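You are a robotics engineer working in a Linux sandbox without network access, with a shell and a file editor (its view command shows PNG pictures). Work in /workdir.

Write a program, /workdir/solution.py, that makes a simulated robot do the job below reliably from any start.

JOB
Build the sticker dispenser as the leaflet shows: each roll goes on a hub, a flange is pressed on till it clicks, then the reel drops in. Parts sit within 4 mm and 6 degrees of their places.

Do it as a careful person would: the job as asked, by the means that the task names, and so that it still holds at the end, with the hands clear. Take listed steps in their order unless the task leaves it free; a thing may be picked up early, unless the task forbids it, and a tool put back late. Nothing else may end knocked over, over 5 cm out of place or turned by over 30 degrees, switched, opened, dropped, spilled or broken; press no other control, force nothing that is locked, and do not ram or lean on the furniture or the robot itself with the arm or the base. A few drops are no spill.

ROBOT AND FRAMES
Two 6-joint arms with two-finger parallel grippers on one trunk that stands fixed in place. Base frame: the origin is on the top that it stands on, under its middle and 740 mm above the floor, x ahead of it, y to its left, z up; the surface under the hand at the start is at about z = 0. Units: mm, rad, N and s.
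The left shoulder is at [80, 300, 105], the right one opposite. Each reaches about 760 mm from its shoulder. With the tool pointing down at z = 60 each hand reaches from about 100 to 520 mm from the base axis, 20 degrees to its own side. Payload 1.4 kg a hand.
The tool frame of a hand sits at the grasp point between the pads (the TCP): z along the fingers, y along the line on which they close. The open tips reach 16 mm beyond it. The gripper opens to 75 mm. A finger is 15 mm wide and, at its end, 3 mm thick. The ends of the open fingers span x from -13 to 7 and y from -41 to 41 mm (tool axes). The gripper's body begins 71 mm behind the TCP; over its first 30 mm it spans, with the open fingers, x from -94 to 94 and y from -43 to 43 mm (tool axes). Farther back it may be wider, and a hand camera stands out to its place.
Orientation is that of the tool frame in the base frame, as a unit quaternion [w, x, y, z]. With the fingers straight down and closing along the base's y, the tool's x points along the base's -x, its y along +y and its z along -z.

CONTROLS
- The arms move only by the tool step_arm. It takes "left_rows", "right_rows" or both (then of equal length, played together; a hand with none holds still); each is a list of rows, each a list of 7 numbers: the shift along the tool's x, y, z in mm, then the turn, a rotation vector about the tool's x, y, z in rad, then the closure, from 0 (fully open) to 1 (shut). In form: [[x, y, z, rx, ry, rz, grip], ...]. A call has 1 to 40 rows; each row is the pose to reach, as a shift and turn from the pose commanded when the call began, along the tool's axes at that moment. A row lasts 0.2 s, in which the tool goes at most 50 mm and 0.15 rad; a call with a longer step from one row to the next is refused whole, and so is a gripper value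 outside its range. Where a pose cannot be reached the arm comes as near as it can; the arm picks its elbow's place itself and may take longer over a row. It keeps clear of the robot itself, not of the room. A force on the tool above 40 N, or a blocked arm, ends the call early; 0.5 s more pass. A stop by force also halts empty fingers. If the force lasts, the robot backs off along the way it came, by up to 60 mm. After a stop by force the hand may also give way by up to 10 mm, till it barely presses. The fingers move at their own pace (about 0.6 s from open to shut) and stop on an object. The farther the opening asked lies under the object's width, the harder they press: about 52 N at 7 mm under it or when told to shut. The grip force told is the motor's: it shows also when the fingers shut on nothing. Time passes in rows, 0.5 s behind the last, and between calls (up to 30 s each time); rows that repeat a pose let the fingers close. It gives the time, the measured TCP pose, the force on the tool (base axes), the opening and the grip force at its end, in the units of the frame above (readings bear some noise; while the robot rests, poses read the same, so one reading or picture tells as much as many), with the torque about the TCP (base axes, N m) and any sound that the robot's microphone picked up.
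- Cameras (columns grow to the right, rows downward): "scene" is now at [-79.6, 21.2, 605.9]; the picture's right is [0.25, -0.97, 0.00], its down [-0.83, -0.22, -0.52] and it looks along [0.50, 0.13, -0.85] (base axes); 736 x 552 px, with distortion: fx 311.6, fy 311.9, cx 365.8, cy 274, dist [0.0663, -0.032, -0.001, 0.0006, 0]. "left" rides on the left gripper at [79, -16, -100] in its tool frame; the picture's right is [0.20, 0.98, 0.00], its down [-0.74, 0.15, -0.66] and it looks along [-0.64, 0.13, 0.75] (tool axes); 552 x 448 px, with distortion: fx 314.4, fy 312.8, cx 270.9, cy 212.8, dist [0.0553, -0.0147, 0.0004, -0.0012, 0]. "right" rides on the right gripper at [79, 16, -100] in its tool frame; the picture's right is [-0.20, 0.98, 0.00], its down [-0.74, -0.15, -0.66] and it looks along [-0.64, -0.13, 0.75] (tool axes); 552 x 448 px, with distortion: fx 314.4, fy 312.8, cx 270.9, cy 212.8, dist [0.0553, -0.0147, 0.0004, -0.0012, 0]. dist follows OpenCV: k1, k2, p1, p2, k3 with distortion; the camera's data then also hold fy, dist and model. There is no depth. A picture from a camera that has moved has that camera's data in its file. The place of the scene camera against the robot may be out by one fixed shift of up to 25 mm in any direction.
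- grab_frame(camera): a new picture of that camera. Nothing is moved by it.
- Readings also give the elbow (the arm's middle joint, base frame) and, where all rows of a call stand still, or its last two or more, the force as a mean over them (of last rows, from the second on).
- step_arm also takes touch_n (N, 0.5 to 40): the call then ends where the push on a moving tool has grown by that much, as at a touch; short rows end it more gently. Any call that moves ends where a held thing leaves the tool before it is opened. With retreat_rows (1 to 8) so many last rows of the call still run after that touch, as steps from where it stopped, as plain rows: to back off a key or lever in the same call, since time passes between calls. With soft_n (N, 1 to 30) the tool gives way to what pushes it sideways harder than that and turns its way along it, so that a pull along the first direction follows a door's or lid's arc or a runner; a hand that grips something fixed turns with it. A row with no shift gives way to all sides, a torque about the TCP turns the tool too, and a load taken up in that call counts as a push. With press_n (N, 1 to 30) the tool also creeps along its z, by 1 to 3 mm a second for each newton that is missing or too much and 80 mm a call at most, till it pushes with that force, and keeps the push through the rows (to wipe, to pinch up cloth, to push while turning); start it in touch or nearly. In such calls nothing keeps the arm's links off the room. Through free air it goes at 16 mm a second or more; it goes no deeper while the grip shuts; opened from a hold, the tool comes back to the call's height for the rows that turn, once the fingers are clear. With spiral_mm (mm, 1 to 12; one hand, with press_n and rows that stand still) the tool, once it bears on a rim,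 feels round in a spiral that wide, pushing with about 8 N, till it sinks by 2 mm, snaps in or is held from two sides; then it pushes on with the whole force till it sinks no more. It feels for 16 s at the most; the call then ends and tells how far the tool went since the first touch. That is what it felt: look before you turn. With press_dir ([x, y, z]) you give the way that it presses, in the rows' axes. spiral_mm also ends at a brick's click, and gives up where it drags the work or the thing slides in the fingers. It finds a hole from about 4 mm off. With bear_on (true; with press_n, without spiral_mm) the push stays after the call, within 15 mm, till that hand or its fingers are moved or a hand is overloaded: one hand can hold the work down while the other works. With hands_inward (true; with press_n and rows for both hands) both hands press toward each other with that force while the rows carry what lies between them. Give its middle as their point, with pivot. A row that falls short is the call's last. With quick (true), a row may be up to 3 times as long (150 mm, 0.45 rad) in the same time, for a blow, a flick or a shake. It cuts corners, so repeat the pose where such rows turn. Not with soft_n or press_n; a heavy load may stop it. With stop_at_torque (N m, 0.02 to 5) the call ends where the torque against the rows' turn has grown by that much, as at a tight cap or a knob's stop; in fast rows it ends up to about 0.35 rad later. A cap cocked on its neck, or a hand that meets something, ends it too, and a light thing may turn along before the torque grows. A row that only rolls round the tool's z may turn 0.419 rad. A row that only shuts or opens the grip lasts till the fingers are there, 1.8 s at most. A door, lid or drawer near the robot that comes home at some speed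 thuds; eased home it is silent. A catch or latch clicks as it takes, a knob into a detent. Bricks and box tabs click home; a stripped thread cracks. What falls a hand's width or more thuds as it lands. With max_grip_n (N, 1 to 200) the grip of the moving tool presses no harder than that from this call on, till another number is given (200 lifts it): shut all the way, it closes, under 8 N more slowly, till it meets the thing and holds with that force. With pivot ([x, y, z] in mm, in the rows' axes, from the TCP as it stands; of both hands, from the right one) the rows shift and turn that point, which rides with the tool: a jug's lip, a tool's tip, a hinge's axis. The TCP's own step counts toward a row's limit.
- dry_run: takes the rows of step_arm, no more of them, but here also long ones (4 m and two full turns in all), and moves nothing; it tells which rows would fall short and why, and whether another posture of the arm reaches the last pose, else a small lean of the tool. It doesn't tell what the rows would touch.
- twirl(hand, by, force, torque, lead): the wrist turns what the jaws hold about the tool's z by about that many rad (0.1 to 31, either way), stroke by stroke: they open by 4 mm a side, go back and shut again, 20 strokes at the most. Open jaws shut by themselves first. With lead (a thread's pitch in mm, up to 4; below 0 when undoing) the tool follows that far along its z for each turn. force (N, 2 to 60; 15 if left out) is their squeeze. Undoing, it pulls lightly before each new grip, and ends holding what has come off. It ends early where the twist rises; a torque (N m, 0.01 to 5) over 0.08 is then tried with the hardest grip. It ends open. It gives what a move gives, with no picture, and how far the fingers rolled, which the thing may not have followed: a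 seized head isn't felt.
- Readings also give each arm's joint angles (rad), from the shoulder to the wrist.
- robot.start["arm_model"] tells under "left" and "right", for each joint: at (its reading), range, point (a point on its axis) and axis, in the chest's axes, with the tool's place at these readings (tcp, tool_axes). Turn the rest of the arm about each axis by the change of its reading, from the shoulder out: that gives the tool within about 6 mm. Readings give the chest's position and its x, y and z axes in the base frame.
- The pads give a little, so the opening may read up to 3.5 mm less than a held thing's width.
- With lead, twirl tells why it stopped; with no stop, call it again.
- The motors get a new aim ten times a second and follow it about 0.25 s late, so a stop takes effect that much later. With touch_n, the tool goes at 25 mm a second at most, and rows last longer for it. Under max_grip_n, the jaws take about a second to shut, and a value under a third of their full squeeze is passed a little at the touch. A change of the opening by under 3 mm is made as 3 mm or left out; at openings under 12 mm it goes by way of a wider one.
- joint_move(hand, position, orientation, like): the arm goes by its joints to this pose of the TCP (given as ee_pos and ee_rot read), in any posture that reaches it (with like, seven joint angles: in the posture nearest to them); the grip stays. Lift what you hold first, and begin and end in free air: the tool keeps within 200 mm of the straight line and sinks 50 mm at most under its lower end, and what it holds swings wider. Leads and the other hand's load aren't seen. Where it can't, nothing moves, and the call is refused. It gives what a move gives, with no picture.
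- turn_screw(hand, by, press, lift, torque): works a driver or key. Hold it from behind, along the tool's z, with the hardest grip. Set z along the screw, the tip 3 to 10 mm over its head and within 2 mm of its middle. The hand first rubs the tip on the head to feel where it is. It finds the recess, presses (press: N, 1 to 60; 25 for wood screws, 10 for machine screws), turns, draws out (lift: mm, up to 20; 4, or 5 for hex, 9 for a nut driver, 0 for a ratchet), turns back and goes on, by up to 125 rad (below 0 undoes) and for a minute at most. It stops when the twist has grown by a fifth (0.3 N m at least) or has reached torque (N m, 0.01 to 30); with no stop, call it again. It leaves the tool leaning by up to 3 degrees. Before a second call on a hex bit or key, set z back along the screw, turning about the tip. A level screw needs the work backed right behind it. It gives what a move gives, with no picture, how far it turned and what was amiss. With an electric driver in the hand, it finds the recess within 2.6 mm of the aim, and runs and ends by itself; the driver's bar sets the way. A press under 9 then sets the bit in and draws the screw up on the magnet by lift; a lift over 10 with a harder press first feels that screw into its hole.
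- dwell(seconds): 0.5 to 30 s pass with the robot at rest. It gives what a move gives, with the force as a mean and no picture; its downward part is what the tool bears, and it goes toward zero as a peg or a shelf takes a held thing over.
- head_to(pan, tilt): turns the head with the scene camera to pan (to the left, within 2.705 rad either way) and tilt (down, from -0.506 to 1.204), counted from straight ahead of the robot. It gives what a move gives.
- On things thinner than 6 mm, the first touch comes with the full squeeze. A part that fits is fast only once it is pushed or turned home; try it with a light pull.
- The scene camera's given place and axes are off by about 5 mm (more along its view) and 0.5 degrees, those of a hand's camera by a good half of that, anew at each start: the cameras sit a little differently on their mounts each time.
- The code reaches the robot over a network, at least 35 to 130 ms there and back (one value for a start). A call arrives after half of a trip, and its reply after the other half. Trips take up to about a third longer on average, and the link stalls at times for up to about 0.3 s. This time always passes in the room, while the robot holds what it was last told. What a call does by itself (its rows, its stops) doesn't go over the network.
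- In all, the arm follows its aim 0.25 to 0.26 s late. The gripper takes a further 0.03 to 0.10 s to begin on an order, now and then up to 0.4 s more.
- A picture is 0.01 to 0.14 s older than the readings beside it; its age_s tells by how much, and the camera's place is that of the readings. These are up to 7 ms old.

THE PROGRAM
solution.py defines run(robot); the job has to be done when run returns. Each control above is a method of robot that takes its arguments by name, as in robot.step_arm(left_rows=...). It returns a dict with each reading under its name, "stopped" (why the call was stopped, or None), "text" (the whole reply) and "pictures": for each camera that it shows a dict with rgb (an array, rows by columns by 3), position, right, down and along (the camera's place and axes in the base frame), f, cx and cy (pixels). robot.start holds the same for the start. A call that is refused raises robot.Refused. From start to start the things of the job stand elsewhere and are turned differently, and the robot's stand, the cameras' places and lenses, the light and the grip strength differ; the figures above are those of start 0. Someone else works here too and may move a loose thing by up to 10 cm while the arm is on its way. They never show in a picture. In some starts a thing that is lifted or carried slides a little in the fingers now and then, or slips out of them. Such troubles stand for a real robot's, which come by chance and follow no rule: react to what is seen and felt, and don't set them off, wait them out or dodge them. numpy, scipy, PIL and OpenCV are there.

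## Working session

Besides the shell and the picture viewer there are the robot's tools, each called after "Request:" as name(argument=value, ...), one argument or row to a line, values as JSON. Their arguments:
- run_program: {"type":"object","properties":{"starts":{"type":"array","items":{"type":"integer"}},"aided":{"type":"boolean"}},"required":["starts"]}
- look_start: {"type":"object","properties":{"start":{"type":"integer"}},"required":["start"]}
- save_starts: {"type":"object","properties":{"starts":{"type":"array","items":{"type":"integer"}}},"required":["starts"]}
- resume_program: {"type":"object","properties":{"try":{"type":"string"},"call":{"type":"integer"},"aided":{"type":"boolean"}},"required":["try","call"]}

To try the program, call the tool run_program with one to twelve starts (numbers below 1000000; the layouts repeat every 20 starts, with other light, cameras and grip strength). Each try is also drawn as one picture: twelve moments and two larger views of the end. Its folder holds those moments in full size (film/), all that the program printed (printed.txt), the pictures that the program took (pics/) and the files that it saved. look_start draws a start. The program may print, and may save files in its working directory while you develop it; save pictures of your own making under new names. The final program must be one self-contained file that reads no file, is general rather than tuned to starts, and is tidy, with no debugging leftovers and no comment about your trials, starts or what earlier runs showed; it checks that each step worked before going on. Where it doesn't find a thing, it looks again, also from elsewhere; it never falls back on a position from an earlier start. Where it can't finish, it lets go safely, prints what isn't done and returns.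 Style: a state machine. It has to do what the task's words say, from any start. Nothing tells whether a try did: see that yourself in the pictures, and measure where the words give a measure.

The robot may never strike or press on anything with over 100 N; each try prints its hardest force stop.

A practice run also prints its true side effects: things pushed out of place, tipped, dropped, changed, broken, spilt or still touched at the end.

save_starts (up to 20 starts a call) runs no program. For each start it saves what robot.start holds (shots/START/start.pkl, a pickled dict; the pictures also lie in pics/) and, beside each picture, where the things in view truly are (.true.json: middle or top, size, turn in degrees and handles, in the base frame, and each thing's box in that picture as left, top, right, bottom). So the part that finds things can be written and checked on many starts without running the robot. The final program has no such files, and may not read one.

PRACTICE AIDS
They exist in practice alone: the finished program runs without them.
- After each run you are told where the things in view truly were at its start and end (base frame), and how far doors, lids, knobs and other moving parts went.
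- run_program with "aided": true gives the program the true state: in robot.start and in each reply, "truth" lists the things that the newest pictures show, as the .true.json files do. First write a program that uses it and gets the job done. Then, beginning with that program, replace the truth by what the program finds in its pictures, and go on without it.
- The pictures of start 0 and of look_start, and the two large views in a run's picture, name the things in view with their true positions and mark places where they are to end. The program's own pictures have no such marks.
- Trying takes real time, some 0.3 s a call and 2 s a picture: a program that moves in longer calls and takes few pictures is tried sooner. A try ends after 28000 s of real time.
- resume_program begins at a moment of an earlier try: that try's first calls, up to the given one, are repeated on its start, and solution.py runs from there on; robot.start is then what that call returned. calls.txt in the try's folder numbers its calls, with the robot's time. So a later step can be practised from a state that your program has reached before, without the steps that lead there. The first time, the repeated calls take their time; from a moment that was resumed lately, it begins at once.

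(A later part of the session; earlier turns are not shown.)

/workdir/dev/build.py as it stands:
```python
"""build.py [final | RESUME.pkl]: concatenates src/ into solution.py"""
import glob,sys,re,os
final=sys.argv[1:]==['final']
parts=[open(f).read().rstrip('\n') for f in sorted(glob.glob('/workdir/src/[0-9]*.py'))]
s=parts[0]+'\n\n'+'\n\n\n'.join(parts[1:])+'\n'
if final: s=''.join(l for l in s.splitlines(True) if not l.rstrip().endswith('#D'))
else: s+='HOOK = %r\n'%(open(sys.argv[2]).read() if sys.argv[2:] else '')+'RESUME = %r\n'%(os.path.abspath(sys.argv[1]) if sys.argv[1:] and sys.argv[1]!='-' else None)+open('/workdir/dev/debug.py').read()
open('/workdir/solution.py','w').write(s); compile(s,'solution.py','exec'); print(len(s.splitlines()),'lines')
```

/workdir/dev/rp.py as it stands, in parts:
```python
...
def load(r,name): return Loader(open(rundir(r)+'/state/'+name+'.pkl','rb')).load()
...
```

Request:
run_program(
  starts=[640002,640003,640004,640005,640006,640007,640008,640009,640010,640011,640012,640013],
)

```text
start 640002: the program ran to its end; ended at 627 s after 378 calls; force stops 0; side effects: none; picture: runs/057_start640002/film.png
truly, at the start (base frame, mm): dispenser base middle [325.0, -220.0, 52.0], turned -90.0 degrees; side cheek middle [390.0, -20.0, 49.0], turned -180.0 degrees; reel hub middle [334.0, -16.0, 53.0], turned -162.0 degrees; side cheek middle [390.0, -420.0, 49.0], turned -180.0 degrees; reel hub middle [299.0, -324.0, 42.0], turned 1.0 degrees; red sticker roll middle [200.0, -65.0, 30.0], turned -117.0 degrees; peel bar middle [204.0, -220.0, 23.0], turned -90.0 degrees; reel flange middle [244.0, 190.0, 6.0], turned -90.0 degrees; reel flange middle [203.0, -590.0, 6.0], turned -65.0 degrees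; green work board middle [305.0, -220.0, 12.0], turned -90.0 degrees; sticker dispenser leaflet middle [558.0, -195.0, 133.0], turned -90.0 degrees; duster middle [232.0, 345.0, 20.0], its own corners [[291.0, 368.0, 1.0], [351.0, 313.0, 24.0], [156.0, 298.0, 1.0], [232.0, 445.0, 1.0]], 23% lying open
truly, at the end (base frame, mm): dispenser base middle [325.0, -220.0, 52.0], turned -90.0 degrees; side cheek middle [325.0, -307.0, 55.0], turned -90.0 degrees; reel hub middle [344.0, -174.0, 74.0], turned 0.0 degrees; yellow sticker roll middle [344.0, -174.0, 73.0], turned -180.0 degrees; side cheek middle [325.0, -133.0, 55.0], turned -90.0 degrees; reel hub middle [343.0, -267.0, 74.0], turned 180.0 degrees; red sticker roll middle [343.0, -268.0, 73.0], turned 0.0 degrees; peel bar middle [296.0, -220.0, 49.0], turned -90.0 degrees; reel flange middle [343.0, -295.0, 74.0], turned 0.0 degrees; reel flange middle [344.0, -146.0, 74.0], turned -180.0 degrees; duster middle [232.0, 345.0, 20.0], its own corners [[291.0, 368.0, 1.0], [351.0, 313.0, 24.0], [156.0, 298.0, 1.0], [232.0, 445.0, 1.0]], 23% lying open; yellow t-shirt middle [279.0, -778.0, 32.0], its own corners (two of the hem, then the upper outer ends) [[275.0, -699.0, 1.0], [283.0, -771.0, 1.0], [181.0, -827.0, 1.0], [356.0, -723.0, 1.0]], the middle of its top edge [257.0, -862.0, 5.0], 20% lying open
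The dispenser is built.

start 640003: the program ran to its end; ended at 507 s after 317 calls; force stops 0; side effects: none; picture: runs/057_start640003/film.png
truly, at the start (base frame, mm): dispenser base middle [390.0, 221.0, 52.0], turned -70.0 degrees; side cheek middle [440.0, 430.0, 49.0], turned 180.0 degrees; reel hub middle [335.0, 415.0, 55.0], turned 90.0 degrees; yellow sticker roll middle [396.0, -105.0, 30.0], turned 165.0 degrees; side cheek middle [440.0, 30.0, 49.0], turned 180.0 degrees; reel hub middle [335.0, 45.0, 55.0], turned 90.0 degrees; red sticker roll middle [453.0, 557.0, 30.0], turned -63.0 degrees; peel bar middle [254.0, 230.0, 23.0], turned -90.0 degrees; reel flange middle [57.0, 481.0, 6.0], turned -171.0 degrees; reel flange middle [133.0, 16.0, 6.0], turned -41.0 degrees; yellow t-shirt middle [329.0, -328.0, 32.0], its own corners (two of the hem, then the upper outer ends) [[325.0, -249.0, 1.0], [333.0, -321.0, 1.0], [231.0, -377.0, 1.0], [406.0, -273.0, 1.0]], the middle of its top edge [307.0, -412.0, 5.0], 20% lying open; duster middle [282.0, 795.0, 20.0], its own corners [[341.0, 818.0, 1.0], [401.0, 763.0, 24.0], [206.0, 748.0, 1.0], [282.0, 895.0, 1.0]], 23% lying open; green work board middle [355.0, 230.0, 12.0], turned -90.0 degrees
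truly, at the end (base frame, mm): dispenser base middle [390.0, 221.0, 52.0], turned -70.0 degrees; side cheek middle [420.0, 139.0, 55.0], turned -70.0 degrees; reel hub middle [390.0, 272.0, 74.0], turned -161.0 degrees; yellow sticker roll middle [390.0, 272.0, 73.0], turned -161.0 degrees; side cheek middle [361.0, 303.0, 55.0], turned -70.0 degrees; reel hub middle [423.0, 182.0, 74.0], turned 20.0 degrees; red sticker roll middle [423.0, 183.0, 73.0], turned 20.0 degrees; peel bar middle [362.0, 210.0, 49.0], turned -70.0 degrees; reel flange middle [381.0, 299.0, 74.0], turned -161.0 degrees; reel flange middle [433.0, 156.0, 74.0], turned -160.0 degrees; duster middle [282.0, 795.0, 20.0], its own corners [[341.0, 818.0, 1.0], [401.0, 763.0, 24.0], [206.0, 748.0, 1.0], [282.0, 895.0, 1.0]], 23% lying open; yellow t-shirt middle [329.0, -328.0, 32.0], its own corners (two of the hem, then the upper outer ends) [[325.0, -249.0, 1.0], [333.0, -321.0, 1.0], [231.0, -377.0, 1.0], [406.0, -273.0, 1.0]], the middle of its top edge [307.0, -412.0, 5.0], 20% lying open
Trouble with the yellow reel: the load has slipped in the fingers.
The dispenser is built.

start 640004: the program ran to its end; ended at 494 s after 295 calls; force stops 0; side effects: none; picture: runs/057_start640004/film.png
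truly, at the start (base frame, mm): dispenser base middle [375.0, 230.0, 52.0], turned -90.0 degrees; side cheek middle [440.0, 430.0, 49.0], turned 180.0 degrees; reel hub middle [335.0, 415.0, 55.0], turned 90.0 degrees; yellow sticker roll middle [330.0, -92.0, 30.0], turned -140.0 degrees; side cheek middle [440.0, 30.0, 49.0], turned 180.0 degrees; reel hub middle [335.0, 45.0, 55.0], turned 90.0 degrees; peel bar middle [254.0, 230.0, 23.0], turned -90.0 degrees; reel flange middle [129.0, 463.0, 6.0], turned -167.0 degrees; reel flange middle [208.0, -41.0, 13.0], turned -117.0 degrees; yellow t-shirt middle [329.0, -328.0, 32.0], its own corners (two of the hem, then the upper outer ends) [[325.0, -249.0, 1.0], [333.0, -321.0, 1.0], [231.0, -377.0, 1.0], [406.0, -273.0, 1.0]], the middle of its top edge [307.0, -412.0, 5.0], 20% lying open; green work board middle [355.0, 230.0, 12.0], turned -90.0 degrees; sticker dispenser leaflet middle [631.0, 241.0, 133.0], turned -91.0 degrees
truly, at the end (base frame, mm): dispenser base middle [375.0, 230.0, 52.0], turned -90.0 degrees; side cheek middle [375.0, 143.0, 55.0], turned -90.0 degrees; reel hub middle [392.0, 277.0, 74.0], turned -180.0 degrees; yellow sticker roll middle [392.0, 277.0, 73.0], turned 0.0 degrees; side cheek middle [375.0, 317.0, 55.0], turned -90.0 degrees; reel hub middle [392.0, 184.0, 74.0], turned 180.0 degrees; red sticker roll middle [392.0, 184.0, 73.0], turned 180.0 degrees; peel bar middle [344.0, 231.0, 49.0], turned -90.0 degrees; reel flange middle [392.0, 156.0, 74.0], turned 180.0 degrees; reel flange middle [392.0, 305.0, 74.0], turned -180.0 degrees; duster middle [282.0, 795.0, 20.0], its own corners [[341.0, 818.0, 1.0], [401.0, 763.0, 24.0], [206.0, 748.0, 1.0], [282.0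, 895.0, 1.0]], 23% lying open; yellow t-shirt middle [329.0, -328.0, 32.0], its own corners (two of the hem, then the upper outer ends) [[325.0, -249.0, 1.0], [333.0, -321.0, 1.0], [231.0, -377.0, 1.0], [406.0, -273.0, 1.0]], the middle of its top edge [307.0, -412.0, 5.0], 20% lying open
The dispenser is built.

start 640005: the program ran to its end; ended at 647 s after 403 calls; force stops 0; side effects: none; picture: runs/057_start640005/film.png
truly, at the start (base frame, mm): dispenser base middle [375.0, 30.0, 52.0], turned -90.0 degrees; side cheek middle [440.0, 230.0, 49.0], turned 180.0 degrees; reel hub middle [335.0, 215.0, 55.0], turned 90.0 degrees; yellow sticker roll middle [507.0, -239.0, 27.0], turned 153.0 degrees; side cheek middle [440.0, -170.0, 49.0], turned 180.0 degrees; reel hub middle [412.0, -141.0, 44.0], turned -82.0 degrees; red sticker roll middle [261.0, 186.0, 30.0], turned -98.0 degrees; peel bar middle [254.0, 30.0, 23.0], turned -90.0 degrees; reel flange middle [263.0, 367.0, 15.0], turned -34.0 degrees; reel flange middle [246.0, -201.0, 15.0], turned -119.0 degrees; yellow t-shirt middle [329.0, -528.0, 32.0], its own corners (two of the hem, then the upper outer ends) [[325.0, -449.0, 1.0], [333.0, -521.0, 1.0], [231.0, -577.0, 1.0], [406.0, -473.0, 1.0]], the middle of its top edge [307.0, -612.0, 5.0], 20% lying open; green work board middle [355.0, 30.0, 12.0], turned -90.0 degrees; sticker dispenser leaflet middle [618.0, 45.0, 133.0], turned -92.0 degrees; duster middle [282.0, 595.0, 20.0], its own corners [[341.0, 618.0, 1.0], [401.0, 563.0, 24.0], [206.0, 548.0, 1.0], [282.0, 695.0, 1.0]], 23% lying open
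truly, at the end (base frame, mm): dispenser base middle [375.0, 30.0, 52.0], turned -90.0 degrees; side cheek middle [375.0, 117.0, 55.0], turned -90.0 degrees; reel hub middle [393.0, 78.0, 74.0], turned -1.0 degrees; yellow sticker roll middle [393.0, 78.0, 73.0], turned -1.0 degrees; side cheek middle [375.0, -57.0, 55.0], turned -90.0 degrees; reel hub middle [392.0, -18.0, 74.0], turned 180.0 degrees; red sticker roll middle [392.0, -18.0, 73.0], turned 0.0 degrees; peel bar middle [344.0, 30.0, 49.0], turned -90.0 degrees; reel flange middle [393.0, 106.0, 74.0], turned 179.0 degrees; reel flange middle [392.0, -46.0, 74.0], turned 0.0 degrees; duster middle [282.0, 595.0, 20.0], its own corners [[341.0, 618.0, 1.0], [401.0, 563.0, 24.0], [206.0, 548.0, 1.0], [282.0, 695.0, 1.0]], 23% lying open; yellow t-shirt middle [329.0, -528.0, 32.0], its own corners (two of the hem, then the upper outer ends) [[325.0, -449.0, 1.0], [333.0, -521.0, 1.0], [231.0, -577.0, 1.0], [406.0, -473.0, 1.0]], the middle of its top edge [307.0, -612.0, 5.0], 20% lying open
Trouble with the yellow roll: the right hand does not get to its place.
Trouble with the red roll: the load has slipped in the fingers.
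The dispenser is built.

start 640006: the program ran to its end; ended at 681 s after 469 calls; force stops 0; side effects: none; picture: runs/057_start640006/film.png
truly, at the start (base frame, mm): dispenser base middle [375.0, 30.0, 52.0], turned -90.0 degrees; side cheek middle [440.0, 230.0, 49.0], turned 180.0 degrees; reel hub middle [373.0, 206.0, 53.0], turned 65.0 degrees; yellow sticker roll middle [431.0, -304.0, 30.0], turned -105.0 degrees; side cheek middle [440.0, -170.0, 49.0], turned 180.0 degrees; reel hub middle [327.0, -187.0, 53.0], turned -160.0 degrees; red sticker roll middle [428.0, 346.0, 30.0], turned 87.0 degrees; peel bar middle [254.0, 30.0, 23.0], turned -90.0 degrees; reel flange middle [241.0, 251.0, 15.0], turned -85.0 degrees; reel flange middle [223.0, -195.0, 15.0], turned 73.0 degrees; yellow t-shirt middle [329.0, -528.0, 32.0], its own corners (two of the hem, then the upper outer ends) [[325.0, -449.0, 1.0], [333.0, -521.0, 1.0], [231.0, -577.0, 1.0], [406.0, -473.0, 1.0]], the middle of its top edge [307.0, -612.0, 5.0], 20% lying open; green work board middle [355.0, 30.0, 12.0], turned -90.0 degrees; duster middle [282.0, 595.0, 20.0], its own corners [[341.0, 618.0, 1.0], [401.0, 563.0, 24.0], [206.0, 548.0, 1.0], [282.0, 695.0, 1.0]], 23% lying open; sticker dispenser leaflet middle [625.0, 26.0, 133.0], turned -91.0 degrees
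truly, at the end (base frame, mm): dispenser base middle [375.0, 30.0, 52.0], turned -90.0 degrees; side cheek middle [375.0, 117.0, 55.0], turned -90.0 degrees; reel hub middle [392.0, 78.0, 74.0], turned -180.0 degrees; yellow sticker roll middle [392.0, 78.0, 73.0], turned -180.0 degrees; side cheek middle [375.0, -59.0, 55.0], turned -90.0 degrees; reel hub middle [393.0, -20.0, 74.0], turned 1.0 degrees; red sticker roll middle [393.0, -21.0, 73.0], turned -179.0 degrees; peel bar middle [345.0, 28.0, 49.0], turned -90.0 degrees; reel flange middle [392.0, 106.0, 74.0], turned 0.0 degrees; reel flange middle [394.0, -48.0, 74.0], turned -149.0 degrees; duster middle [282.0, 595.0, 20.0], its own corners [[341.0, 618.0, 1.0], [401.0, 563.0, 24.0], [206.0, 548.0, 1.0], [282.0, 695.0, 1.0]], 23% lying open; yellow t-shirt middle [329.0, -528.0, 32.0], its own corners (two of the hem, then the upper outer ends) [[325.0, -449.0, 1.0], [333.0, -521.0, 1.0], [231.0, -577.0, 1.0], [406.0, -473.0, 1.0]], the middle of its top edge [307.0, -612.0, 5.0], 20% lying open
Trouble with cheek 1: the load has slipped in the fingers.
The dispenser is built.

start 640007: the program ran to its end; ended at 472 s after 309 calls; force stops 0; side effects: none; picture: runs/057_start640007/film.png
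truly, at the start (base frame, mm): dispenser base middle [401.0, 104.0, 52.0], turned 85.0 degrees; side cheek middle [440.0, 330.0, 49.0], turned -180.0 degrees; reel hub middle [388.0, 336.0, 46.0], turned -101.0 degrees; yellow sticker roll middle [402.0, -200.0, 30.0], turned 17.0 degrees; side cheek middle [440.0, -70.0, 49.0], turned 180.0 degrees; reel hub middle [335.0, -55.0, 55.0], turned 90.0 degrees; red sticker roll middle [387.0, 445.0, 30.0], turned -6.0 degrees; peel bar middle [254.0, 130.0, 23.0], turned -90.0 degrees; reel flange middle [207.0, -151.0, 13.0], turned -22.0 degrees; yellow t-shirt middle [329.0, -428.0, 32.0], its own corners (two of the hem, then the upper outer ends) [[325.0, -349.0, 1.0], [333.0, -421.0, 1.0], [231.0, -477.0, 1.0], [406.0, -373.0, 1.0]], the middle of its top edge [307.0, -512.0, 5.0], 20% lying open; green work board middle [355.0, 130.0, 12.0], turned -90.0 degrees; sticker dispenser leaflet middle [628.0, 128.0, 133.0], turned -90.0 degrees; duster middle [282.0, 695.0, 20.0], its own corners [[341.0, 718.0, 1.0], [401.0, 663.0, 24.0], [206.0, 648.0, 1.0], [282.0, 795.0, 1.0]], 23% lying open
truly, at the end (base frame, mm): dispenser base middle [401.0, 104.0, 52.0], turned 85.0 degrees; side cheek middle [409.0, 191.0, 55.0], turned 85.0 degrees; reel hub middle [387.0, 154.0, 74.0], turned -5.0 degrees; yellow sticker roll middle [379.0, 60.0, 73.0], turned 174.0 degrees; side cheek middle [393.0, 18.0, 55.0], turned 85.0 degrees; reel hub middle [379.0, 59.0, 74.0], turned 174.0 degrees; red sticker roll middle [387.0, 154.0, 73.0], turned 175.0 degrees; peel bar middle [431.0, 102.0, 49.0], turned -96.0 degrees; reel flange middle [390.0, 181.0, 74.0], turned -5.0 degrees; reel flange middle [376.0, 31.0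, 74.0], turned -6.0 degrees; duster middle [282.0, 695.0, 20.0], its own corners [[341.0, 718.0, 1.0], [401.0, 663.0, 24.0], [206.0, 648.0, 1.0], [282.0, 795.0, 1.0]], 23% lying open; yellow t-shirt middle [329.0, -428.0, 32.0], its own corners (two of the hem, then the upper outer ends) [[325.0, -349.0, 1.0], [333.0, -421.0, 1.0], [231.0, -477.0, 1.0], [406.0, -373.0, 1.0]], the middle of its top edge [307.0, -512.0, 5.0], 20% lying open
The dispenser is built.

start 640008: the program ran to its end; ended at 682 s after 409 calls; force stops 0; side effects: none; picture: runs/057_start640008/film.png
truly, at the start (base frame, mm): dispenser base middle [375.0, 30.0, 52.0], turned -90.0 degrees; side cheek middle [440.0, 230.0, 49.0], turned 180.0 degrees; reel hub middle [428.0, 171.0, 28.0], turned -175.0 degrees; yellow sticker roll middle [362.0, -292.0, 30.0], turned -112.0 degrees; side cheek middle [440.0, -170.0, 49.0], turned 180.0 degrees; reel hub middle [411.0, -144.0, 44.0], turned 93.0 degrees; red sticker roll middle [402.0, 346.0, 30.0], turned -128.0 degrees; peel bar middle [254.0, 30.0, 23.0], turned -90.0 degrees; reel flange middle [196.0, 260.0, 11.0], turned 98.0 degrees; reel flange middle [213.0, -189.0, 15.0], turned 63.0 degrees; yellow t-shirt middle [329.0, -528.0, 32.0], its own corners (two of the hem, then the upper outer ends) [[325.0, -449.0, 1.0], [333.0, -521.0, 1.0], [231.0, -577.0, 1.0], [406.0, -473.0, 1.0]], the middle of its top edge [307.0, -612.0, 5.0], 20% lying open; green work board middle [355.0, 30.0, 12.0], turned -90.0 degrees; sticker dispenser leaflet middle [631.0, 86.0, 133.0], turned -90.0 degrees; duster middle [282.0, 595.0, 20.0], its own corners [[341.0, 618.0, 1.0], [401.0, 563.0, 24.0], [206.0, 548.0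, 1.0], [282.0, 695.0, 1.0]], 23% lying open
truly, at the end (base frame, mm): dispenser base middle [375.0, 30.0, 52.0], turned -90.0 degrees; side cheek middle [375.0, 117.0, 55.0], turned -90.0 degrees; reel hub middle [394.0, -17.0, 74.0], turned -180.0 degrees; yellow sticker roll middle [394.0, 77.0, 73.0], turned 0.0 degrees; side cheek middle [375.0, -57.0, 55.0], turned -90.0 degrees; reel hub middle [393.0, 77.0, 74.0], turned -180.0 degrees; red sticker roll middle [394.0, -16.0, 73.0], turned -180.0 degrees; peel bar middle [345.0, 30.0, 49.0], turned -90.0 degrees; reel flange middle [394.0, -45.0, 74.0], turned 0.0 degrees; reel flange middle [393.0, 105.0, 74.0], turned -180.0 degrees; duster middle [282.0, 595.0, 20.0], its own corners [[341.0, 618.0, 1.0], [401.0, 563.0, 24.0], [206.0, 548.0, 1.0], [282.0, 695.0, 1.0]], 23% lying open; yellow t-shirt middle [329.0, -528.0, 32.0], its own corners (two of the hem, then the upper outer ends) [[325.0, -449.0, 1.0], [333.0, -521.0, 1.0], [231.0, -577.0, 1.0], [406.0, -473.0, 1.0]], the middle of its top edge [307.0, -612.0, 5.0], 20% lying open
The dispenser is built.

start 640009: the program ran to its end; ended at 695 s after 394 calls; force stops 0; side effects: none; picture: runs/057_start640009/film.png
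truly, at the start (base frame, mm): dispenser base middle [375.0, 130.0, 52.0], turned -90.0 degrees; side cheek middle [440.0, 330.0, 49.0], turned 180.0 degrees; reel hub middle [341.0, 284.0, 53.0], turned -87.0 degrees; yellow sticker roll middle [421.0, -202.0, 30.0], turned -60.0 degrees; side cheek middle [440.0, -70.0, 49.0], turned 180.0 degrees; reel hub middle [335.0, -55.0, 55.0], turned 90.0 degrees; red sticker roll middle [375.0, 488.0, 26.0], turned 69.0 degrees; peel bar middle [254.0, 130.0, 23.0], turned -90.0 degrees; reel flange middle [222.0, -239.0, 6.0], turned 68.0 degrees; yellow t-shirt middle [329.0, -428.0, 32.0], its own corners (two of the hem, then the upper outer ends) [[325.0, -349.0, 1.0], [333.0, -421.0, 1.0], [231.0, -477.0, 1.0], [406.0, -373.0, 1.0]], the middle of its top edge [307.0, -512.0, 5.0], 20% lying open; green work board middle [355.0, 130.0, 12.0], turned -90.0 degrees; sticker dispenser leaflet middle [615.0, 112.0, 133.0], turned -91.0 degrees; duster middle [282.0, 695.0, 20.0], its own corners [[341.0, 718.0, 1.0], [401.0, 663.0, 24.0], [206.0, 648.0, 1.0], [282.0, 795.0, 1.0]], 23% lying open
truly, at the end (base frame, mm): dispenser base middle [375.0, 130.0, 52.0], turned -90.0 degrees; side cheek middle [375.0, 217.0, 55.0], turned -90.0 degrees; reel hub middle [393.0, 82.0, 74.0], turned 0.0 degrees; yellow sticker roll middle [394.0, 178.0, 73.0], turned 0.0 degrees; side cheek middle [375.0, 43.0, 55.0], turned -90.0 degrees; reel hub middle [394.0, 177.0, 74.0], turned 180.0 degrees; red sticker roll middle [392.0, 83.0, 73.0], turned 180.0 degrees; peel bar middle [345.0, 132.0, 49.0], turned -90.0 degrees; reel flange middle [393.0, 54.0, 74.0], turned 0.0 degrees; reel flange middle [394.0, 205.0, 74.0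], turned 180.0 degrees; yellow t-shirt middle [329.0, -428.0, 32.0], its own corners (two of the hem, then the upper outer ends) [[325.0, -349.0, 1.0], [333.0, -421.0, 1.0], [231.0, -477.0, 1.0], [406.0, -373.0, 1.0]], the middle of its top edge [307.0, -512.0, 5.0], 20% lying open
Trouble with the bar: the load has slipped in the fingers.
The dispenser is built.

start 640010: the program ran to its end; ended at 495 s after 312 calls; force stops 0; side effects: none; picture: runs/057_start640010/film.png
truly, at the start (base frame, mm): dispenser base middle [346.0, 24.0, 52.0], turned -173.0 degrees; side cheek middle [390.0, 280.0, 49.0], turned 180.0 degrees; reel hub middle [323.0, 253.0, 53.0], turned -2.0 degrees; yellow sticker roll middle [335.0, -232.0, 30.0], turned 155.0 degrees; side cheek middle [390.0, -120.0, 49.0], turned 180.0 degrees; reel hub middle [285.0, -105.0, 55.0], turned 90.0 degrees; red sticker roll middle [390.0, 412.0, 30.0], turned 76.0 degrees; peel bar middle [204.0, 80.0, 23.0], turned -90.0 degrees; reel flange middle [209.0, 306.0, 15.0], turned -88.0 degrees; reel flange middle [117.0, -133.0, 6.0], turned 87.0 degrees; yellow t-shirt middle [279.0, -478.0, 32.0], its own corners (two of the hem, then the upper outer ends) [[275.0, -399.0, 1.0], [283.0, -471.0, 1.0], [181.0, -527.0, 1.0], [356.0, -423.0, 1.0]], the middle of its top edge [257.0, -562.0, 5.0], 20% lying open; green work board middle [305.0, 80.0, 12.0], turned -90.0 degrees; sticker dispenser leaflet middle [576.0, 92.0, 133.0], turned -90.0 degrees; duster middle [232.0, 645.0, 20.0], its own corners [[291.0, 668.0, 1.0], [351.0, 613.0, 24.0], [156.0, 598.0, 1.0], [232.0, 745.0, 1.0]], 23% lying open
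truly, at the end (base frame, mm): dispenser base middle [346.0, 24.0, 52.0], turned -173.0 degrees; side cheek middle [432.0, 35.0, 55.0], turned -173.0 degrees; reel hub middle [302.0, 0.0, 74.0], turned -83.0 degrees; yellow sticker roll middle [394.0, 12.0, 73.0], turned 97.0 degrees; side cheek middle [260.0, 13.0, 55.0], turned -173.0 degrees; reel hub middle [395.0, 12.0, 74.0], turned -83.0 degrees; red sticker roll middle [302.0, 0.0, 73.0], turned -83.0 degrees; peel bar middle [341.0, 54.0, 49.0], turned 7.0 degrees; reel flange middle [275.0, -3.0, 74.0], turned 97.0 degrees; reel flange middle [423.0, 15.0, 74.0], turned -83.0 degrees; yellow t-shirt middle [279.0, -478.0, 32.0], its own corners (two of the hem, then the upper outer ends) [[275.0, -399.0, 1.0], [283.0, -471.0, 1.0], [181.0, -527.0, 1.0], [356.0, -423.0, 1.0]], the middle of its top edge [257.0, -562.0, 5.0], 20% lying open
The dispenser is built.

start 640011: the program ran to its end; ended at 501 s after 330 calls; force stops 0; side effects: none; picture: runs/057_start640011/film.png
truly, at the start (base frame, mm): dispenser base middle [375.0, 30.0, 52.0], turned -90.0 degrees; side cheek middle [440.0, 230.0, 49.0], turned 180.0 degrees; reel hub middle [349.0, 245.0, 53.0], turned 107.0 degrees; yellow sticker roll middle [400.0, -322.0, 27.0], turned -172.0 degrees; side cheek middle [440.0, -170.0, 49.0], turned 180.0 degrees; reel hub middle [335.0, -155.0, 55.0], turned 90.0 degrees; red sticker roll middle [419.0, 383.0, 27.0], turned -116.0 degrees; peel bar middle [254.0, 30.0, 23.0], turned -90.0 degrees; reel flange middle [209.0, 374.0, 13.0], turned -145.0 degrees; reel flange middle [240.0, -175.0, 15.0], turned 66.0 degrees; yellow t-shirt middle [329.0, -528.0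, 32.0], its own corners (two of the hem, then the upper outer ends) [[325.0, -449.0, 1.0], [333.0, -521.0, 1.0], [231.0, -577.0, 1.0], [406.0, -473.0, 1.0]], the middle of its top edge [307.0, -612.0, 5.0], 20% lying open; green work board middle [355.0, 30.0, 12.0], turned -90.0 degrees; sticker dispenser leaflet middle [623.0, 50.0, 133.0], turned -92.0 degrees; duster middle [282.0, 595.0, 20.0], its own corners [[341.0, 618.0, 1.0], [401.0, 563.0, 24.0], [206.0, 548.0, 1.0], [282.0, 695.0, 1.0]], 23% lying open
truly, at the end (base frame, mm): dispenser base middle [375.0, 30.0, 52.0], turned -90.0 degrees; side cheek middle [375.0, 117.0, 55.0], turned -90.0 degrees; reel hub middle [393.0, -18.0, 74.0], turned 1.0 degrees; yellow sticker roll middle [393.0, 78.0, 73.0], turned 0.0 degrees; side cheek middle [375.0, -57.0, 55.0], turned -90.0 degrees; reel hub middle [392.0, 78.0, 74.0], turned -180.0 degrees; red sticker roll middle [393.0, -17.0, 73.0], turned 1.0 degrees; peel bar middle [345.0, 29.0, 49.0], turned -90.0 degrees; reel flange middle [393.0, -46.0, 74.0], turned 1.0 degrees; reel flange middle [392.0, 106.0, 74.0], turned -180.0 degrees; duster middle [282.0, 595.0, 20.0], its own corners [[341.0, 618.0, 1.0], [401.0, 563.0, 24.0], [206.0, 548.0, 1.0], [282.0, 695.0, 1.0]], 23% lying open; yellow t-shirt middle [329.0, -528.0, 32.0], its own corners (two of the hem, then the upper outer ends) [[325.0, -449.0, 1.0], [333.0, -521.0, 1.0], [231.0, -577.0, 1.0], [406.0, -473.0, 1.0]], the middle of its top edge [307.0, -612.0, 5.0], 20% lying open
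Trouble with the red roll: the load has slipped in the fingers.
The dispenser is built.

start 640012: the program ran to its end; ended at 549 s after 343 calls; force stops 0; side effects: none; picture: runs/057_start640012/film.png
truly, at the start (base frame, mm): dispenser base middle [311.0, 101.0, 52.0], turned 87.0 degrees; side cheek middle [390.0, 280.0, 49.0], turned 180.0 degrees; reel hub middle [326.0, 290.0, 53.0], turned -80.0 degrees; yellow sticker roll middle [301.0, -217.0, 30.0], turned 54.0 degrees; side cheek middle [390.0, -120.0, 49.0], turned 180.0 degrees; reel hub middle [188.0, -109.0, 27.0], turned -21.0 degrees; red sticker roll middle [296.0, 430.0, 28.0], turned 67.0 degrees; peel bar middle [204.0, 80.0, 23.0], turned -90.0 degrees; reel flange middle [195.0, 363.0, 15.0], turned 173.0 degrees; reel flange middle [166.0, -241.0, 15.0], turned 74.0 degrees; yellow t-shirt middle [279.0, -478.0, 32.0], its own corners (two of the hem, then the upper outer ends) [[275.0, -399.0, 1.0], [283.0, -471.0, 1.0], [181.0, -527.0, 1.0], [356.0, -423.0, 1.0]], the middle of its top edge [257.0, -562.0, 5.0], 20% lying open; green work board middle [305.0, 80.0, 12.0], turned -90.0 degrees; sticker dispenser leaflet middle [566.0, 83.0, 133.0], turned -88.0 degrees; duster middle [232.0, 645.0, 20.0], its own corners [[291.0, 668.0, 1.0], [351.0, 613.0, 24.0], [156.0, 598.0, 1.0], [232.0, 745.0, 1.0]], 23% lying open
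truly, at the end (base frame, mm): dispenser base middle [311.0, 101.0, 52.0], turned 87.0 degrees; side cheek middle [315.0, 188.0, 55.0], turned 87.0 degrees; reel hub middle [295.0, 149.0, 74.0], turned -3.0 degrees; yellow sticker roll middle [290.0, 55.0, 73.0], turned 177.0 degrees; side cheek middle [307.0, 14.0, 55.0], turned 87.0 degrees; reel hub middle [290.0, 54.0, 74.0], turned 177.0 degrees; red sticker roll middle [295.0, 150.0, 73.0], turned 177.0 degrees; peel bar middle [342.0, 101.0, 49.0], turned -93.0 degrees; reel flange middle [296.0, 177.0, 74.0], turned -3.0 degrees; reel flange middle [289.0, 26.0, 74.0], turned 177.0 degrees; duster middle [232.0, 645.0, 20.0], its own corners [[291.0, 668.0, 1.0], [351.0, 613.0, 24.0], [156.0, 598.0, 1.0], [232.0, 745.0, 1.0]], 23% lying open; yellow t-shirt middle [279.0, -478.0, 32.0], its own corners (two of the hem, then the upper outer ends) [[275.0, -399.0, 1.0], [283.0, -471.0, 1.0], [181.0, -527.0, 1.0], [356.0, -423.0, 1.0]], the middle of its top edge [257.0, -562.0, 5.0], 20% lying open
The dispenser is built.

start 640013: the program ran to its end; ended at 687 s after 456 calls; force stops 0; side effects: none; picture: runs/057_start640013/film.png
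truly, at the start (base frame, mm): dispenser base middle [375.0, -270.0, 52.0], turned -90.0 degrees; side cheek middle [440.0, -70.0, 49.0], turned 180.0 degrees; reel hub middle [380.0, -58.0, 53.0], turned -98.0 degrees; yellow sticker roll middle [427.0, -625.0, 27.0], turned -156.0 degrees; side cheek middle [440.0, -470.0, 49.0], turned 180.0 degrees; reel hub middle [380.0, -434.0, 53.0], turned -38.0 degrees; red sticker roll middle [438.0, 121.0, 21.0], turned 7.0 degrees; peel bar middle [254.0, -270.0, 23.0], turned -90.0 degrees; reel flange middle [277.0, 60.0, 15.0], turned 84.0 degrees; reel flange middle [255.0, -454.0, 15.0], turned -73.0 degrees; duster middle [282.0, 295.0, 20.0], its own corners [[341.0, 318.0, 1.0], [401.0, 263.0, 24.0], [206.0, 248.0, 1.0], [282.0, 395.0, 1.0]], 23% lying open; yellow t-shirt middle [329.0, -828.0, 32.0], its own corners (two of the hem, then the upper outer ends) [[325.0, -749.0, 1.0], [333.0, -821.0, 1.0], [231.0, -877.0, 1.0], [406.0, -773.0, 1.0]], the middle of its top edge [307.0, -912.0, 5.0], 20% lying open; green work board middle [355.0, -270.0, 12.0], turned -90.0 degrees
truly, at the end (base frame, mm): dispenser base middle [375.0, -270.0, 52.0], turned -90.0 degrees; side cheek middle [375.0, -357.0, 55.0], turned -90.0 degrees; reel hub middle [393.0, -224.0, 74.0], turned 180.0 degrees; yellow sticker roll middle [393.0, -224.0, 73.0], turned 0.0 degrees; side cheek middle [375.0, -183.0, 55.0], turned -90.0 degrees; reel hub middle [393.0, -317.0, 74.0], turned 0.0 degrees; red sticker roll middle [393.0, -318.0, 73.0], turned 0.0 degrees; peel bar middle [345.0, -269.0, 49.0], turned -90.0 degrees; reel flange middle [393.0, -196.0, 74.0], turned 180.0 degrees; reel flange middle [393.0, -345.0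, 74.0], turned 0.0 degrees; duster middle [282.0, 295.0, 20.0], its own corners [[341.0, 318.0, 1.0], [401.0, 263.0, 24.0], [206.0, 248.0, 1.0], [282.0, 395.0, 1.0]], 23% lying open; yellow t-shirt middle [329.0, -828.0, 32.0], its own corners (two of the hem, then the upper outer ends) [[325.0, -749.0, 1.0], [333.0, -821.0, 1.0], [231.0, -877.0, 1.0], [406.0, -773.0, 1.0]], the middle of its top edge [307.0, -912.0, 5.0], 20% lying open
The dispenser is built.
```

```bash
cd /workdir; cat dev/ok.py | head -30; ls start0 start0/pics; python3 -c "
import json
d=json.load(open('/workdir/start0/pics/000_scene.json')); print(d.keys())"; ls shots | head -3; ls shots/0 shots/0/pics 2>/dev/null; ls runs/057_start640006 runs/057_start640006/film; cat src/55_seats.py
```

```text
"""ok.py RUNPREFIX: judges the true end state from the last truth, and lists troubles"""
import sys
exec(open('/workdir/dev/rp.py').read())
for r in sorted(glob.glob('/workdir/runs/%s*'%sys.argv[1])):
    t=open(r+'/notes.txt').read().splitlines()
    print(r[14:],'entered>0:',sum(' entered ' in l and ' entered 0' not in l for l in t),'plans',sum('PLAN' in l for l in t),'grips',sum('] gap' in l for l in t),
      'LOST',sum('LOST' in l for l in t),'search',sum('== search' in l for l in t),'snap',[l.split()[3] for l in t if 'press' in l and ']' in l and l.split()[2]=='press' and any(k.startswith(l.split()[0]) and 'snap' in k for k in t)],[l.split()[0][1:]+' '+l.split('TROUBLE')[1][:40] for l in t if 'TROUBLE' in l], [l[:12]+l.split('heard')[1][:20] for l in t if 'heard' in l and 'snap' not in l])
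start0:
pics

start0/pics:
000_left.json
000_left.png
000_right.json
000_right.png
000_scene.json
000_scene.png
dict_keys(['position', 'right', 'down', 'along', 'f', 'cx', 'cy', 'fy', 'dist', 'model', 'age_s'])
0
1
10
shots/0:
pics
start.pkl

shots/0/pics:
000_left.json
000_left.png
000_left.true.json
000_right.json
000_right.png
000_right.true.json
000_scene.json
000_scene.png
000_scene.true.json
runs/057_start640006:
calls.txt
film
film.png
pics
printed.txt
solution.py

runs/057_start640006/film:
00_0s.png
01_48s.png
02_78s.png
03_129s.png
04_170s.png
05_231s.png
06_308s.png
07_410s.png
08_505s.png
09_593s.png
10_664s.png
11_681s.png
# ---------------------------------------------------------------- where the parts belong

class Seat:
    """A place for a part: a pose on a holder, which it enters straight from above by depth.

    tip is the point of the part that has to meet the holder's mouth, and play how nearly.
    A seat with a catch clicks when the part is home. fall is how far above the seat it is let go.
    """

    def __init__(self, holder, relative, depth=0.0, tip=(0, 0, 0), play=2.0, catch=False, cost=0.0):
        self.holder, self.relative, self.depth, self.tip = holder, relative, depth, np.array(tip, float)
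        self.play, self.catch, self.cost, self.fall = play, catch, cost, 0.0

    @property
    def T(self):
        return self.holder.T @ self.relative

    def nearest(self, part, T):
        """The seated pose of a part that is nearest to a pose of it."""
        seated = self.T @ symmetries(part.kind)
        seated = seated[np.einsum('nij,ij->n', seated[:, :3, :3], T[:3, :3]).argmax()]
        if part.kind == 'cheek':
            return seated
        return pose(seated[:3, 3], swing(T[:3, 2], seated[:3, 2]) @ T[:3, :3])

    def offset(self, part):
        """By how many mm and degrees a part is off this seat."""
        twist = twist_to(self.nearest(part, part.T), part.T, part.centre)
        return np.linalg.norm(twist[:3]), np.linalg.norm(twist[3:]) / DEG

    def holds(self, part, mm=3.5, degrees=5.5):
        return all(np.array(self.offset(part)) < (mm, degrees))

    def let_go_higher(self, fall):
        seat = copy(self)
        seat.fall, seat.cost = fall, self.cost + 0.3 * fall
        return seat


def cheek_seats(base):
    return [Seat(base, pose((s * SLOT, 0, SLOT_FLOOR)), depth=PLATE - SLOT_FLOOR, play=0.5) for s in (-1, 1)]


def block_seats(board):
    return [Seat(board, pose((*xy, BLOCK_TOP - 10)), depth=10, play=0.5) for xy in BLOCKS]


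def roll_seat(hub):
    return Seat(hub, pose((0, 0, ROLL_SEAT)), depth=HUB_LENGTH - ROLL_SEAT, play=1.2)


def flange_seat(hub):
    return Seat(hub, pose((0, 0, FLANGE_SEAT)), depth=HUB_LENGTH - FLANGE_SEAT, play=0.4, catch=True)


def reel_seat(base, colour):
    s = {'yellow': -1, 'red': 1}[colour]
    return Seat(base, pose((3 * s, 18, 64.8), turn(EY * s * np.pi / 2)), depth=24, tip=(0, 0, 44), play=0.6)


def bar_seat(base):
    return Seat(base, pose((0, -30, 39.5), turn(EY * np.pi / 2)), depth=16, play=1.0)


def seats_for(room, part):
    """The seats on other parts that are ready for a part."""
    bases, hubs = room.parts('base'), room.parts('hub')
    if part.kind in ('yellow', 'red'):
        return [roll_seat(hub) for hub in hubs if not hub.riders]
    if part.kind == 'flange':
        return [flange_seat(hub) for hub in hubs if len(hub.riders) == 1]
    if part.kind == 'hub':
        return [reel_seat(base, part.riders[0].kind) for base in bases if len(part.riders) == 2]
    if part.kind == 'bar':
        return [bar_seat(base) for base in bases if len(base.riders) >= 2]
    return [seat for base in bases for seat in cheek_seats(base) if part.kind == 'cheek']


# The tilts (degrees) in which a part is put down for a while, in how many headings, and at what cost.
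RESTS = {'cheek': [(0, 8, 2), (90, 8, 3), (-90, 8, 3)], 'bar': [(90, 4, 2)], 'flange': [(0, 1, 2)],
         'yellow': [(0, 1, 2), (90, 4, 8)], 'red': [(0, 1, 2), (90, 4, 8)],
         'hub': [(38.2, 8, 2), (110.5, 8, 3)], 'spool': [(38.2, 8, 2), (92, 8, 3)], 'reel': [(38.2, 8, 2), (90, 8, 3)]}


def rests(room, part, attitude=None, up=0.0):
    """Where a part can be put down for a while: as it stays put, or else in a given attitude and so far up."""
    ways = [(turn(EY * tilt * DEG), count, cost) for tilt, count, cost in RESTS[stage_of(part)]]
    seats = []
    for spot, (R, count, cost) in product(free_spots(room, part), ways if attitude is None else [(attitude, 8, 2)]):
        for heading in np.arange(count) * 2 * np.pi / count:
            T = shifted(room.resting(part, turn(EZ * heading) @ R, spot).T, EZ * up)
            seats.append(Seat(room.board, inverse(room.board.T) @ T, cost=cost + 0.1 * up))
    return seats
```

View /workdir/runs/057_start640006/film.png

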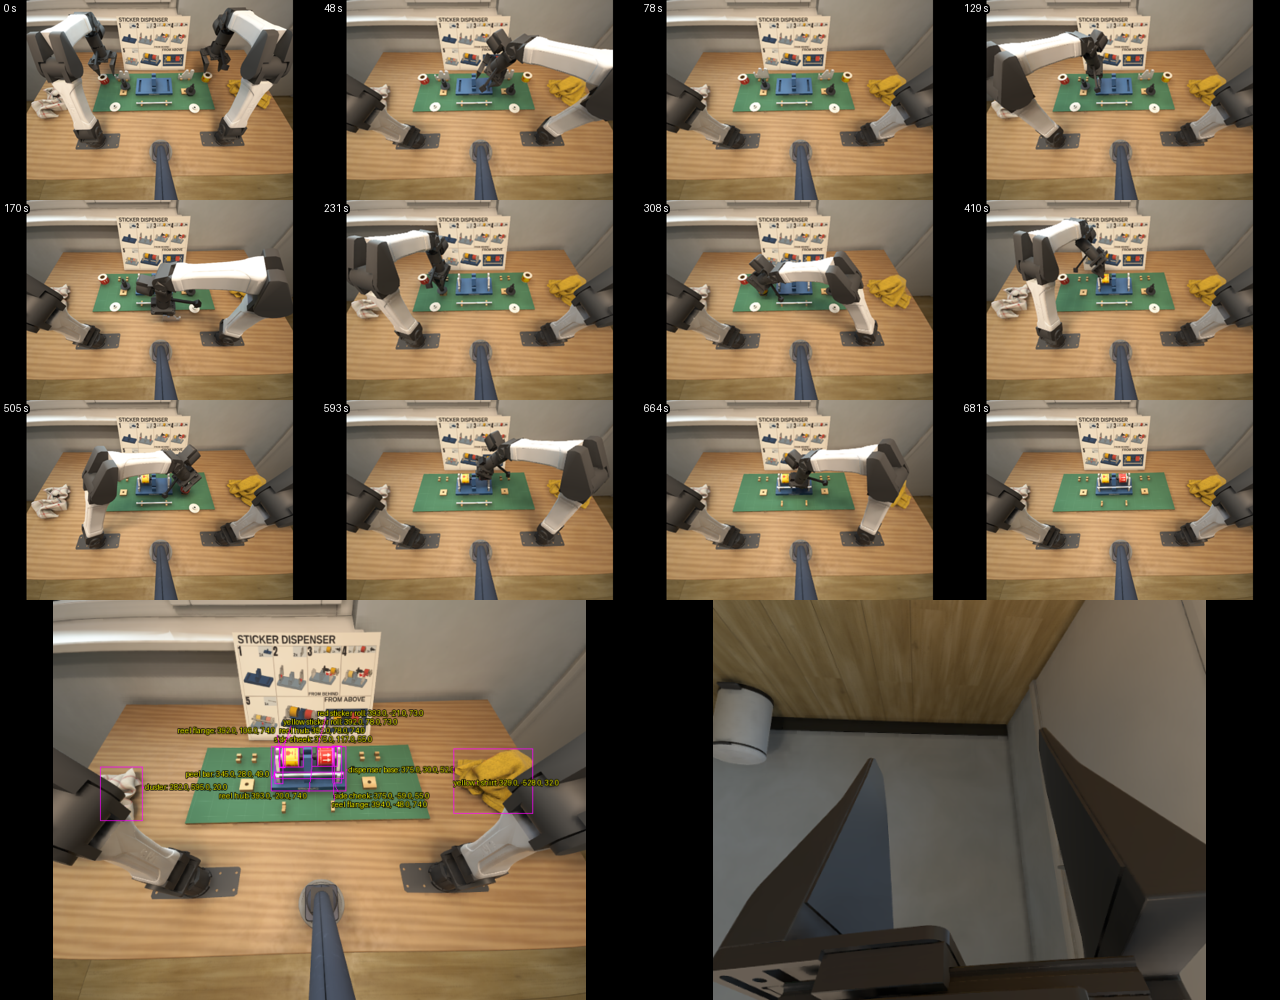

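```bash
cd /workdir; python3 dev/build.py; sed -n '/def truth/,/^def /p' dev/debug.py | head -40
```

```text
2839 lines
def truth(room, part):
    """The part's true centre less the model's, both against the base, in the base's axes."""
    try:
        base = room.parts('base')[0]
        tb = next(t for t in DBG['truth'] if t['name'] == 'dispenser base')
        mine = carry(inverse(base.T), part.centre) - base.shape.middle
        R = turn(EZ * tb['yaw'] * DEG)
        all_ = [(np.array(t['centre']) - tb['centre']) @ R for t in DBG['truth'] if t['name'] == NAMES[part.kind]]
        best = min(all_, key=lambda p: np.linalg.norm(p - mine))
        return 'true %s err %s' % (best + base.shape.middle, best - mine)
    except Exception:
        return ''


def checkpoint(job):
```

Request:
run_program(
  starts=[640006],
  aided=true,
)

```text
start 640006: the program ran to its end; ended at 567 s after 365 calls; force stops 0; side effects: none; picture: runs/058_start640006/film.png
truly, at the start (base frame, mm): dispenser base middle [375.0, 30.0, 52.0], turned -90.0 degrees; side cheek middle [440.0, 230.0, 49.0], turned 180.0 degrees; reel hub middle [373.0, 206.0, 53.0], turned 65.0 degrees; yellow sticker roll middle [431.0, -304.0, 30.0], turned -105.0 degrees; side cheek middle [440.0, -170.0, 49.0], turned 180.0 degrees; reel hub middle [327.0, -187.0, 53.0], turned -160.0 degrees; red sticker roll middle [428.0, 346.0, 30.0], turned 87.0 degrees; peel bar middle [254.0, 30.0, 23.0], turned -90.0 degrees; reel flange middle [241.0, 251.0, 15.0], turned -85.0 degrees; reel flange middle [223.0, -195.0, 15.0], turned 73.0 degrees; yellow t-shirt middle [329.0, -528.0, 32.0], its own corners (two of the hem, then the upper outer ends) [[325.0, -449.0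, 1.0], [333.0, -521.0, 1.0], [231.0, -577.0, 1.0], [406.0, -473.0, 1.0]], the middle of its top edge [307.0, -612.0, 5.0], 20% lying open; green work board middle [355.0, 30.0, 12.0], turned -90.0 degrees; duster middle [282.0, 595.0, 20.0], its own corners [[341.0, 618.0, 1.0], [401.0, 563.0, 24.0], [206.0, 548.0, 1.0], [282.0, 695.0, 1.0]], 23% lying open; sticker dispenser leaflet middle [625.0, 26.0, 133.0], turned -91.0 degrees
truly, at the end (base frame, mm): dispenser base middle [375.0, 30.0, 52.0], turned -90.0 degrees; side cheek middle [375.0, 117.0, 55.0], turned -90.0 degrees; reel hub middle [393.0, 78.0, 74.0], turned 180.0 degrees; yellow sticker roll middle [393.0, 78.0, 73.0], turned -180.0 degrees; side cheek middle [375.0, -57.0, 55.0], turned -90.0 degrees; reel hub middle [393.0, -17.0, 74.0], turned 0.0 degrees; red sticker roll middle [393.0, -17.0, 73.0], turned -180.0 degrees; peel bar middle [345.0, 31.0, 49.0], turned -90.0 degrees; reel flange middle [393.0, 106.0, 74.0], turned 0.0 degrees; reel flange middle [394.0, -45.0, 74.0], turned -180.0 degrees; duster middle [282.0, 595.0, 20.0], its own corners [[341.0, 618.0, 1.0], [401.0, 563.0, 24.0], [206.0, 548.0, 1.0], [282.0, 695.0, 1.0]], 23% lying open; yellow t-shirt middle [329.0, -528.0, 32.0], its own corners (two of the hem, then the upper outer ends) [[325.0, -449.0, 1.0], [333.0, -521.0, 1.0], [231.0, -577.0, 1.0], [406.0, -473.0, 1.0]], the middle of its top edge [307.0, -612.0, 5.0], 20% lying open
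Trouble with the yellow roll: the right hand does not get to its place.
The dispenser is built.
calls 365 t 567.1 real 803/883
```

```bash
cd /workdir; ls runs/057_start640006/pics | grep png | tr '\n' ' ' | sed 's/.png//g' | cut -c1-3000; echo; awk '{printf "%s%s", substr($4,1,1)=="s"?"m":substr($4,1,1), ($1%20==0?"|"$1"@"int($2)" ":"")}' runs/057_start640006/calls.txt
```

```text
000_left 000_right 000_scene 009_scene 012_left 014_left 018_right 021_right 022_scene 027_left 029_left 035_left 042_scene 043_scene 045_left 046_scene 048_left 049_scene 051_left 057_left 060_left 062_left 066_left 069_left 076_left 077_scene 081_right 083_right 085_right 095_right 098_right 100_right 103_right 105_right 109_right 110_scene 112_right 114_right 116_right 126_right 128_right 131_right 135_right 138_right 140_right 147_right 148_scene 152_left 154_left 160_left 162_left 165_left 168_left 170_left 174_left 176_left 182_left 184_left 187_left 189_left 196_left 197_scene 200_right 202_right 204_right 213_right 215_right 217_right 220_right 224_right 228_right 230_right 233_right 235_right 242_right 243_scene 246_left 247_scene 249_left 257_left 260_left 262_left 264_left 266_left 274_left 275_scene 277_left 282_left 286_left 288_left 292_left 295_left 297_left 304_left 306_left 307_scene 310_right 312_right 314_right 322_right 324_right 327_right 331_right 333_right 337_right 339_right 346_right 347_scene 350_left 352_left 357_left 359_left 362_left 366_left 368_left 374_left 375_scene 378_right 379_scene 381_right 383_right 391_right 393_right 395_right 399_right 403_right 406_right 414_right 415_scene 417_right 419_right 421_right 429_right 432_right 435_right 439_right 443_right 446_right 448_right 453_right 457_right 459_right 466_right 468_right 469_scene 471_right 473_right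 475_right 484_right 486_right 488_right 492_right 494_right 501_right 502_scene 504_right 505_scene 

mmmjmjgmgmgmmgmggmmg|20@59 mgmmmmgmdmjggmggmggm|40@99 gmmmmgmgmgmmmgmgmmmm|60@127 mggmmgmgmgmmmmmmmmgm|80@160 gmgmmgmgmmggmgmgmgmm|100@177 mmmmmmgmgmgmmmgmmgmg|120@199 mmmmmggmmgmgmmmmmgmg|140@229 mgmmgmgmmmgmgmmmmgmg|160@248 mmgmgmmmmmggmmgmgmgm|180@273 mmmmmmgmgmgmgmmmgmmm|200@297 gmgmmgmgmmmmmggmmggm|220@338 gmmmmmmmgmgmgmgmgmmm|240@360 mmmmggmgmmmmgmmgmgmm|260@395 mgmmgmgmmmmmgmggmmgm|280@427 gmgmmmmmmmgmgmgmmmgm|300@445 gmmmgmgmmmmmmggmmgmg|320@470 mmmmgmgmgmmmgmgmmmmm|340@504 ggmmggmgmgmmmmmmmgmg|360@536 mgmmmgmmmgmgmmmmmmmg|380@559 gmgmgmgmmmmmmmgmmgmg|400@592 mmmgmmmgmmgmgmmmmgmm|420@612 mgmgmmmmmgmggmgmgmgm|440@638 mmmmmmmgmgmgmmmgmgmm|460@662 mmmggmggm
```

```bash
cd /workdir; python3 - <<'E'
import cv2,numpy as np
names=['435_right','443_right','446_right','457_right','459_right','466_right']
ims=[]
for n in names:
    im=cv2.imread('runs/057_start640006/pics/%s.png'%n); cv2.putText(im,n,(5,18),0,0.55,(0,255,255),2); ims.append(im)
cv2.imwrite('pics/a.png',np.vstack([np.hstack(ims[:3]),np.hstack(ims[3:])]))
E
```

```text
(no output)
```

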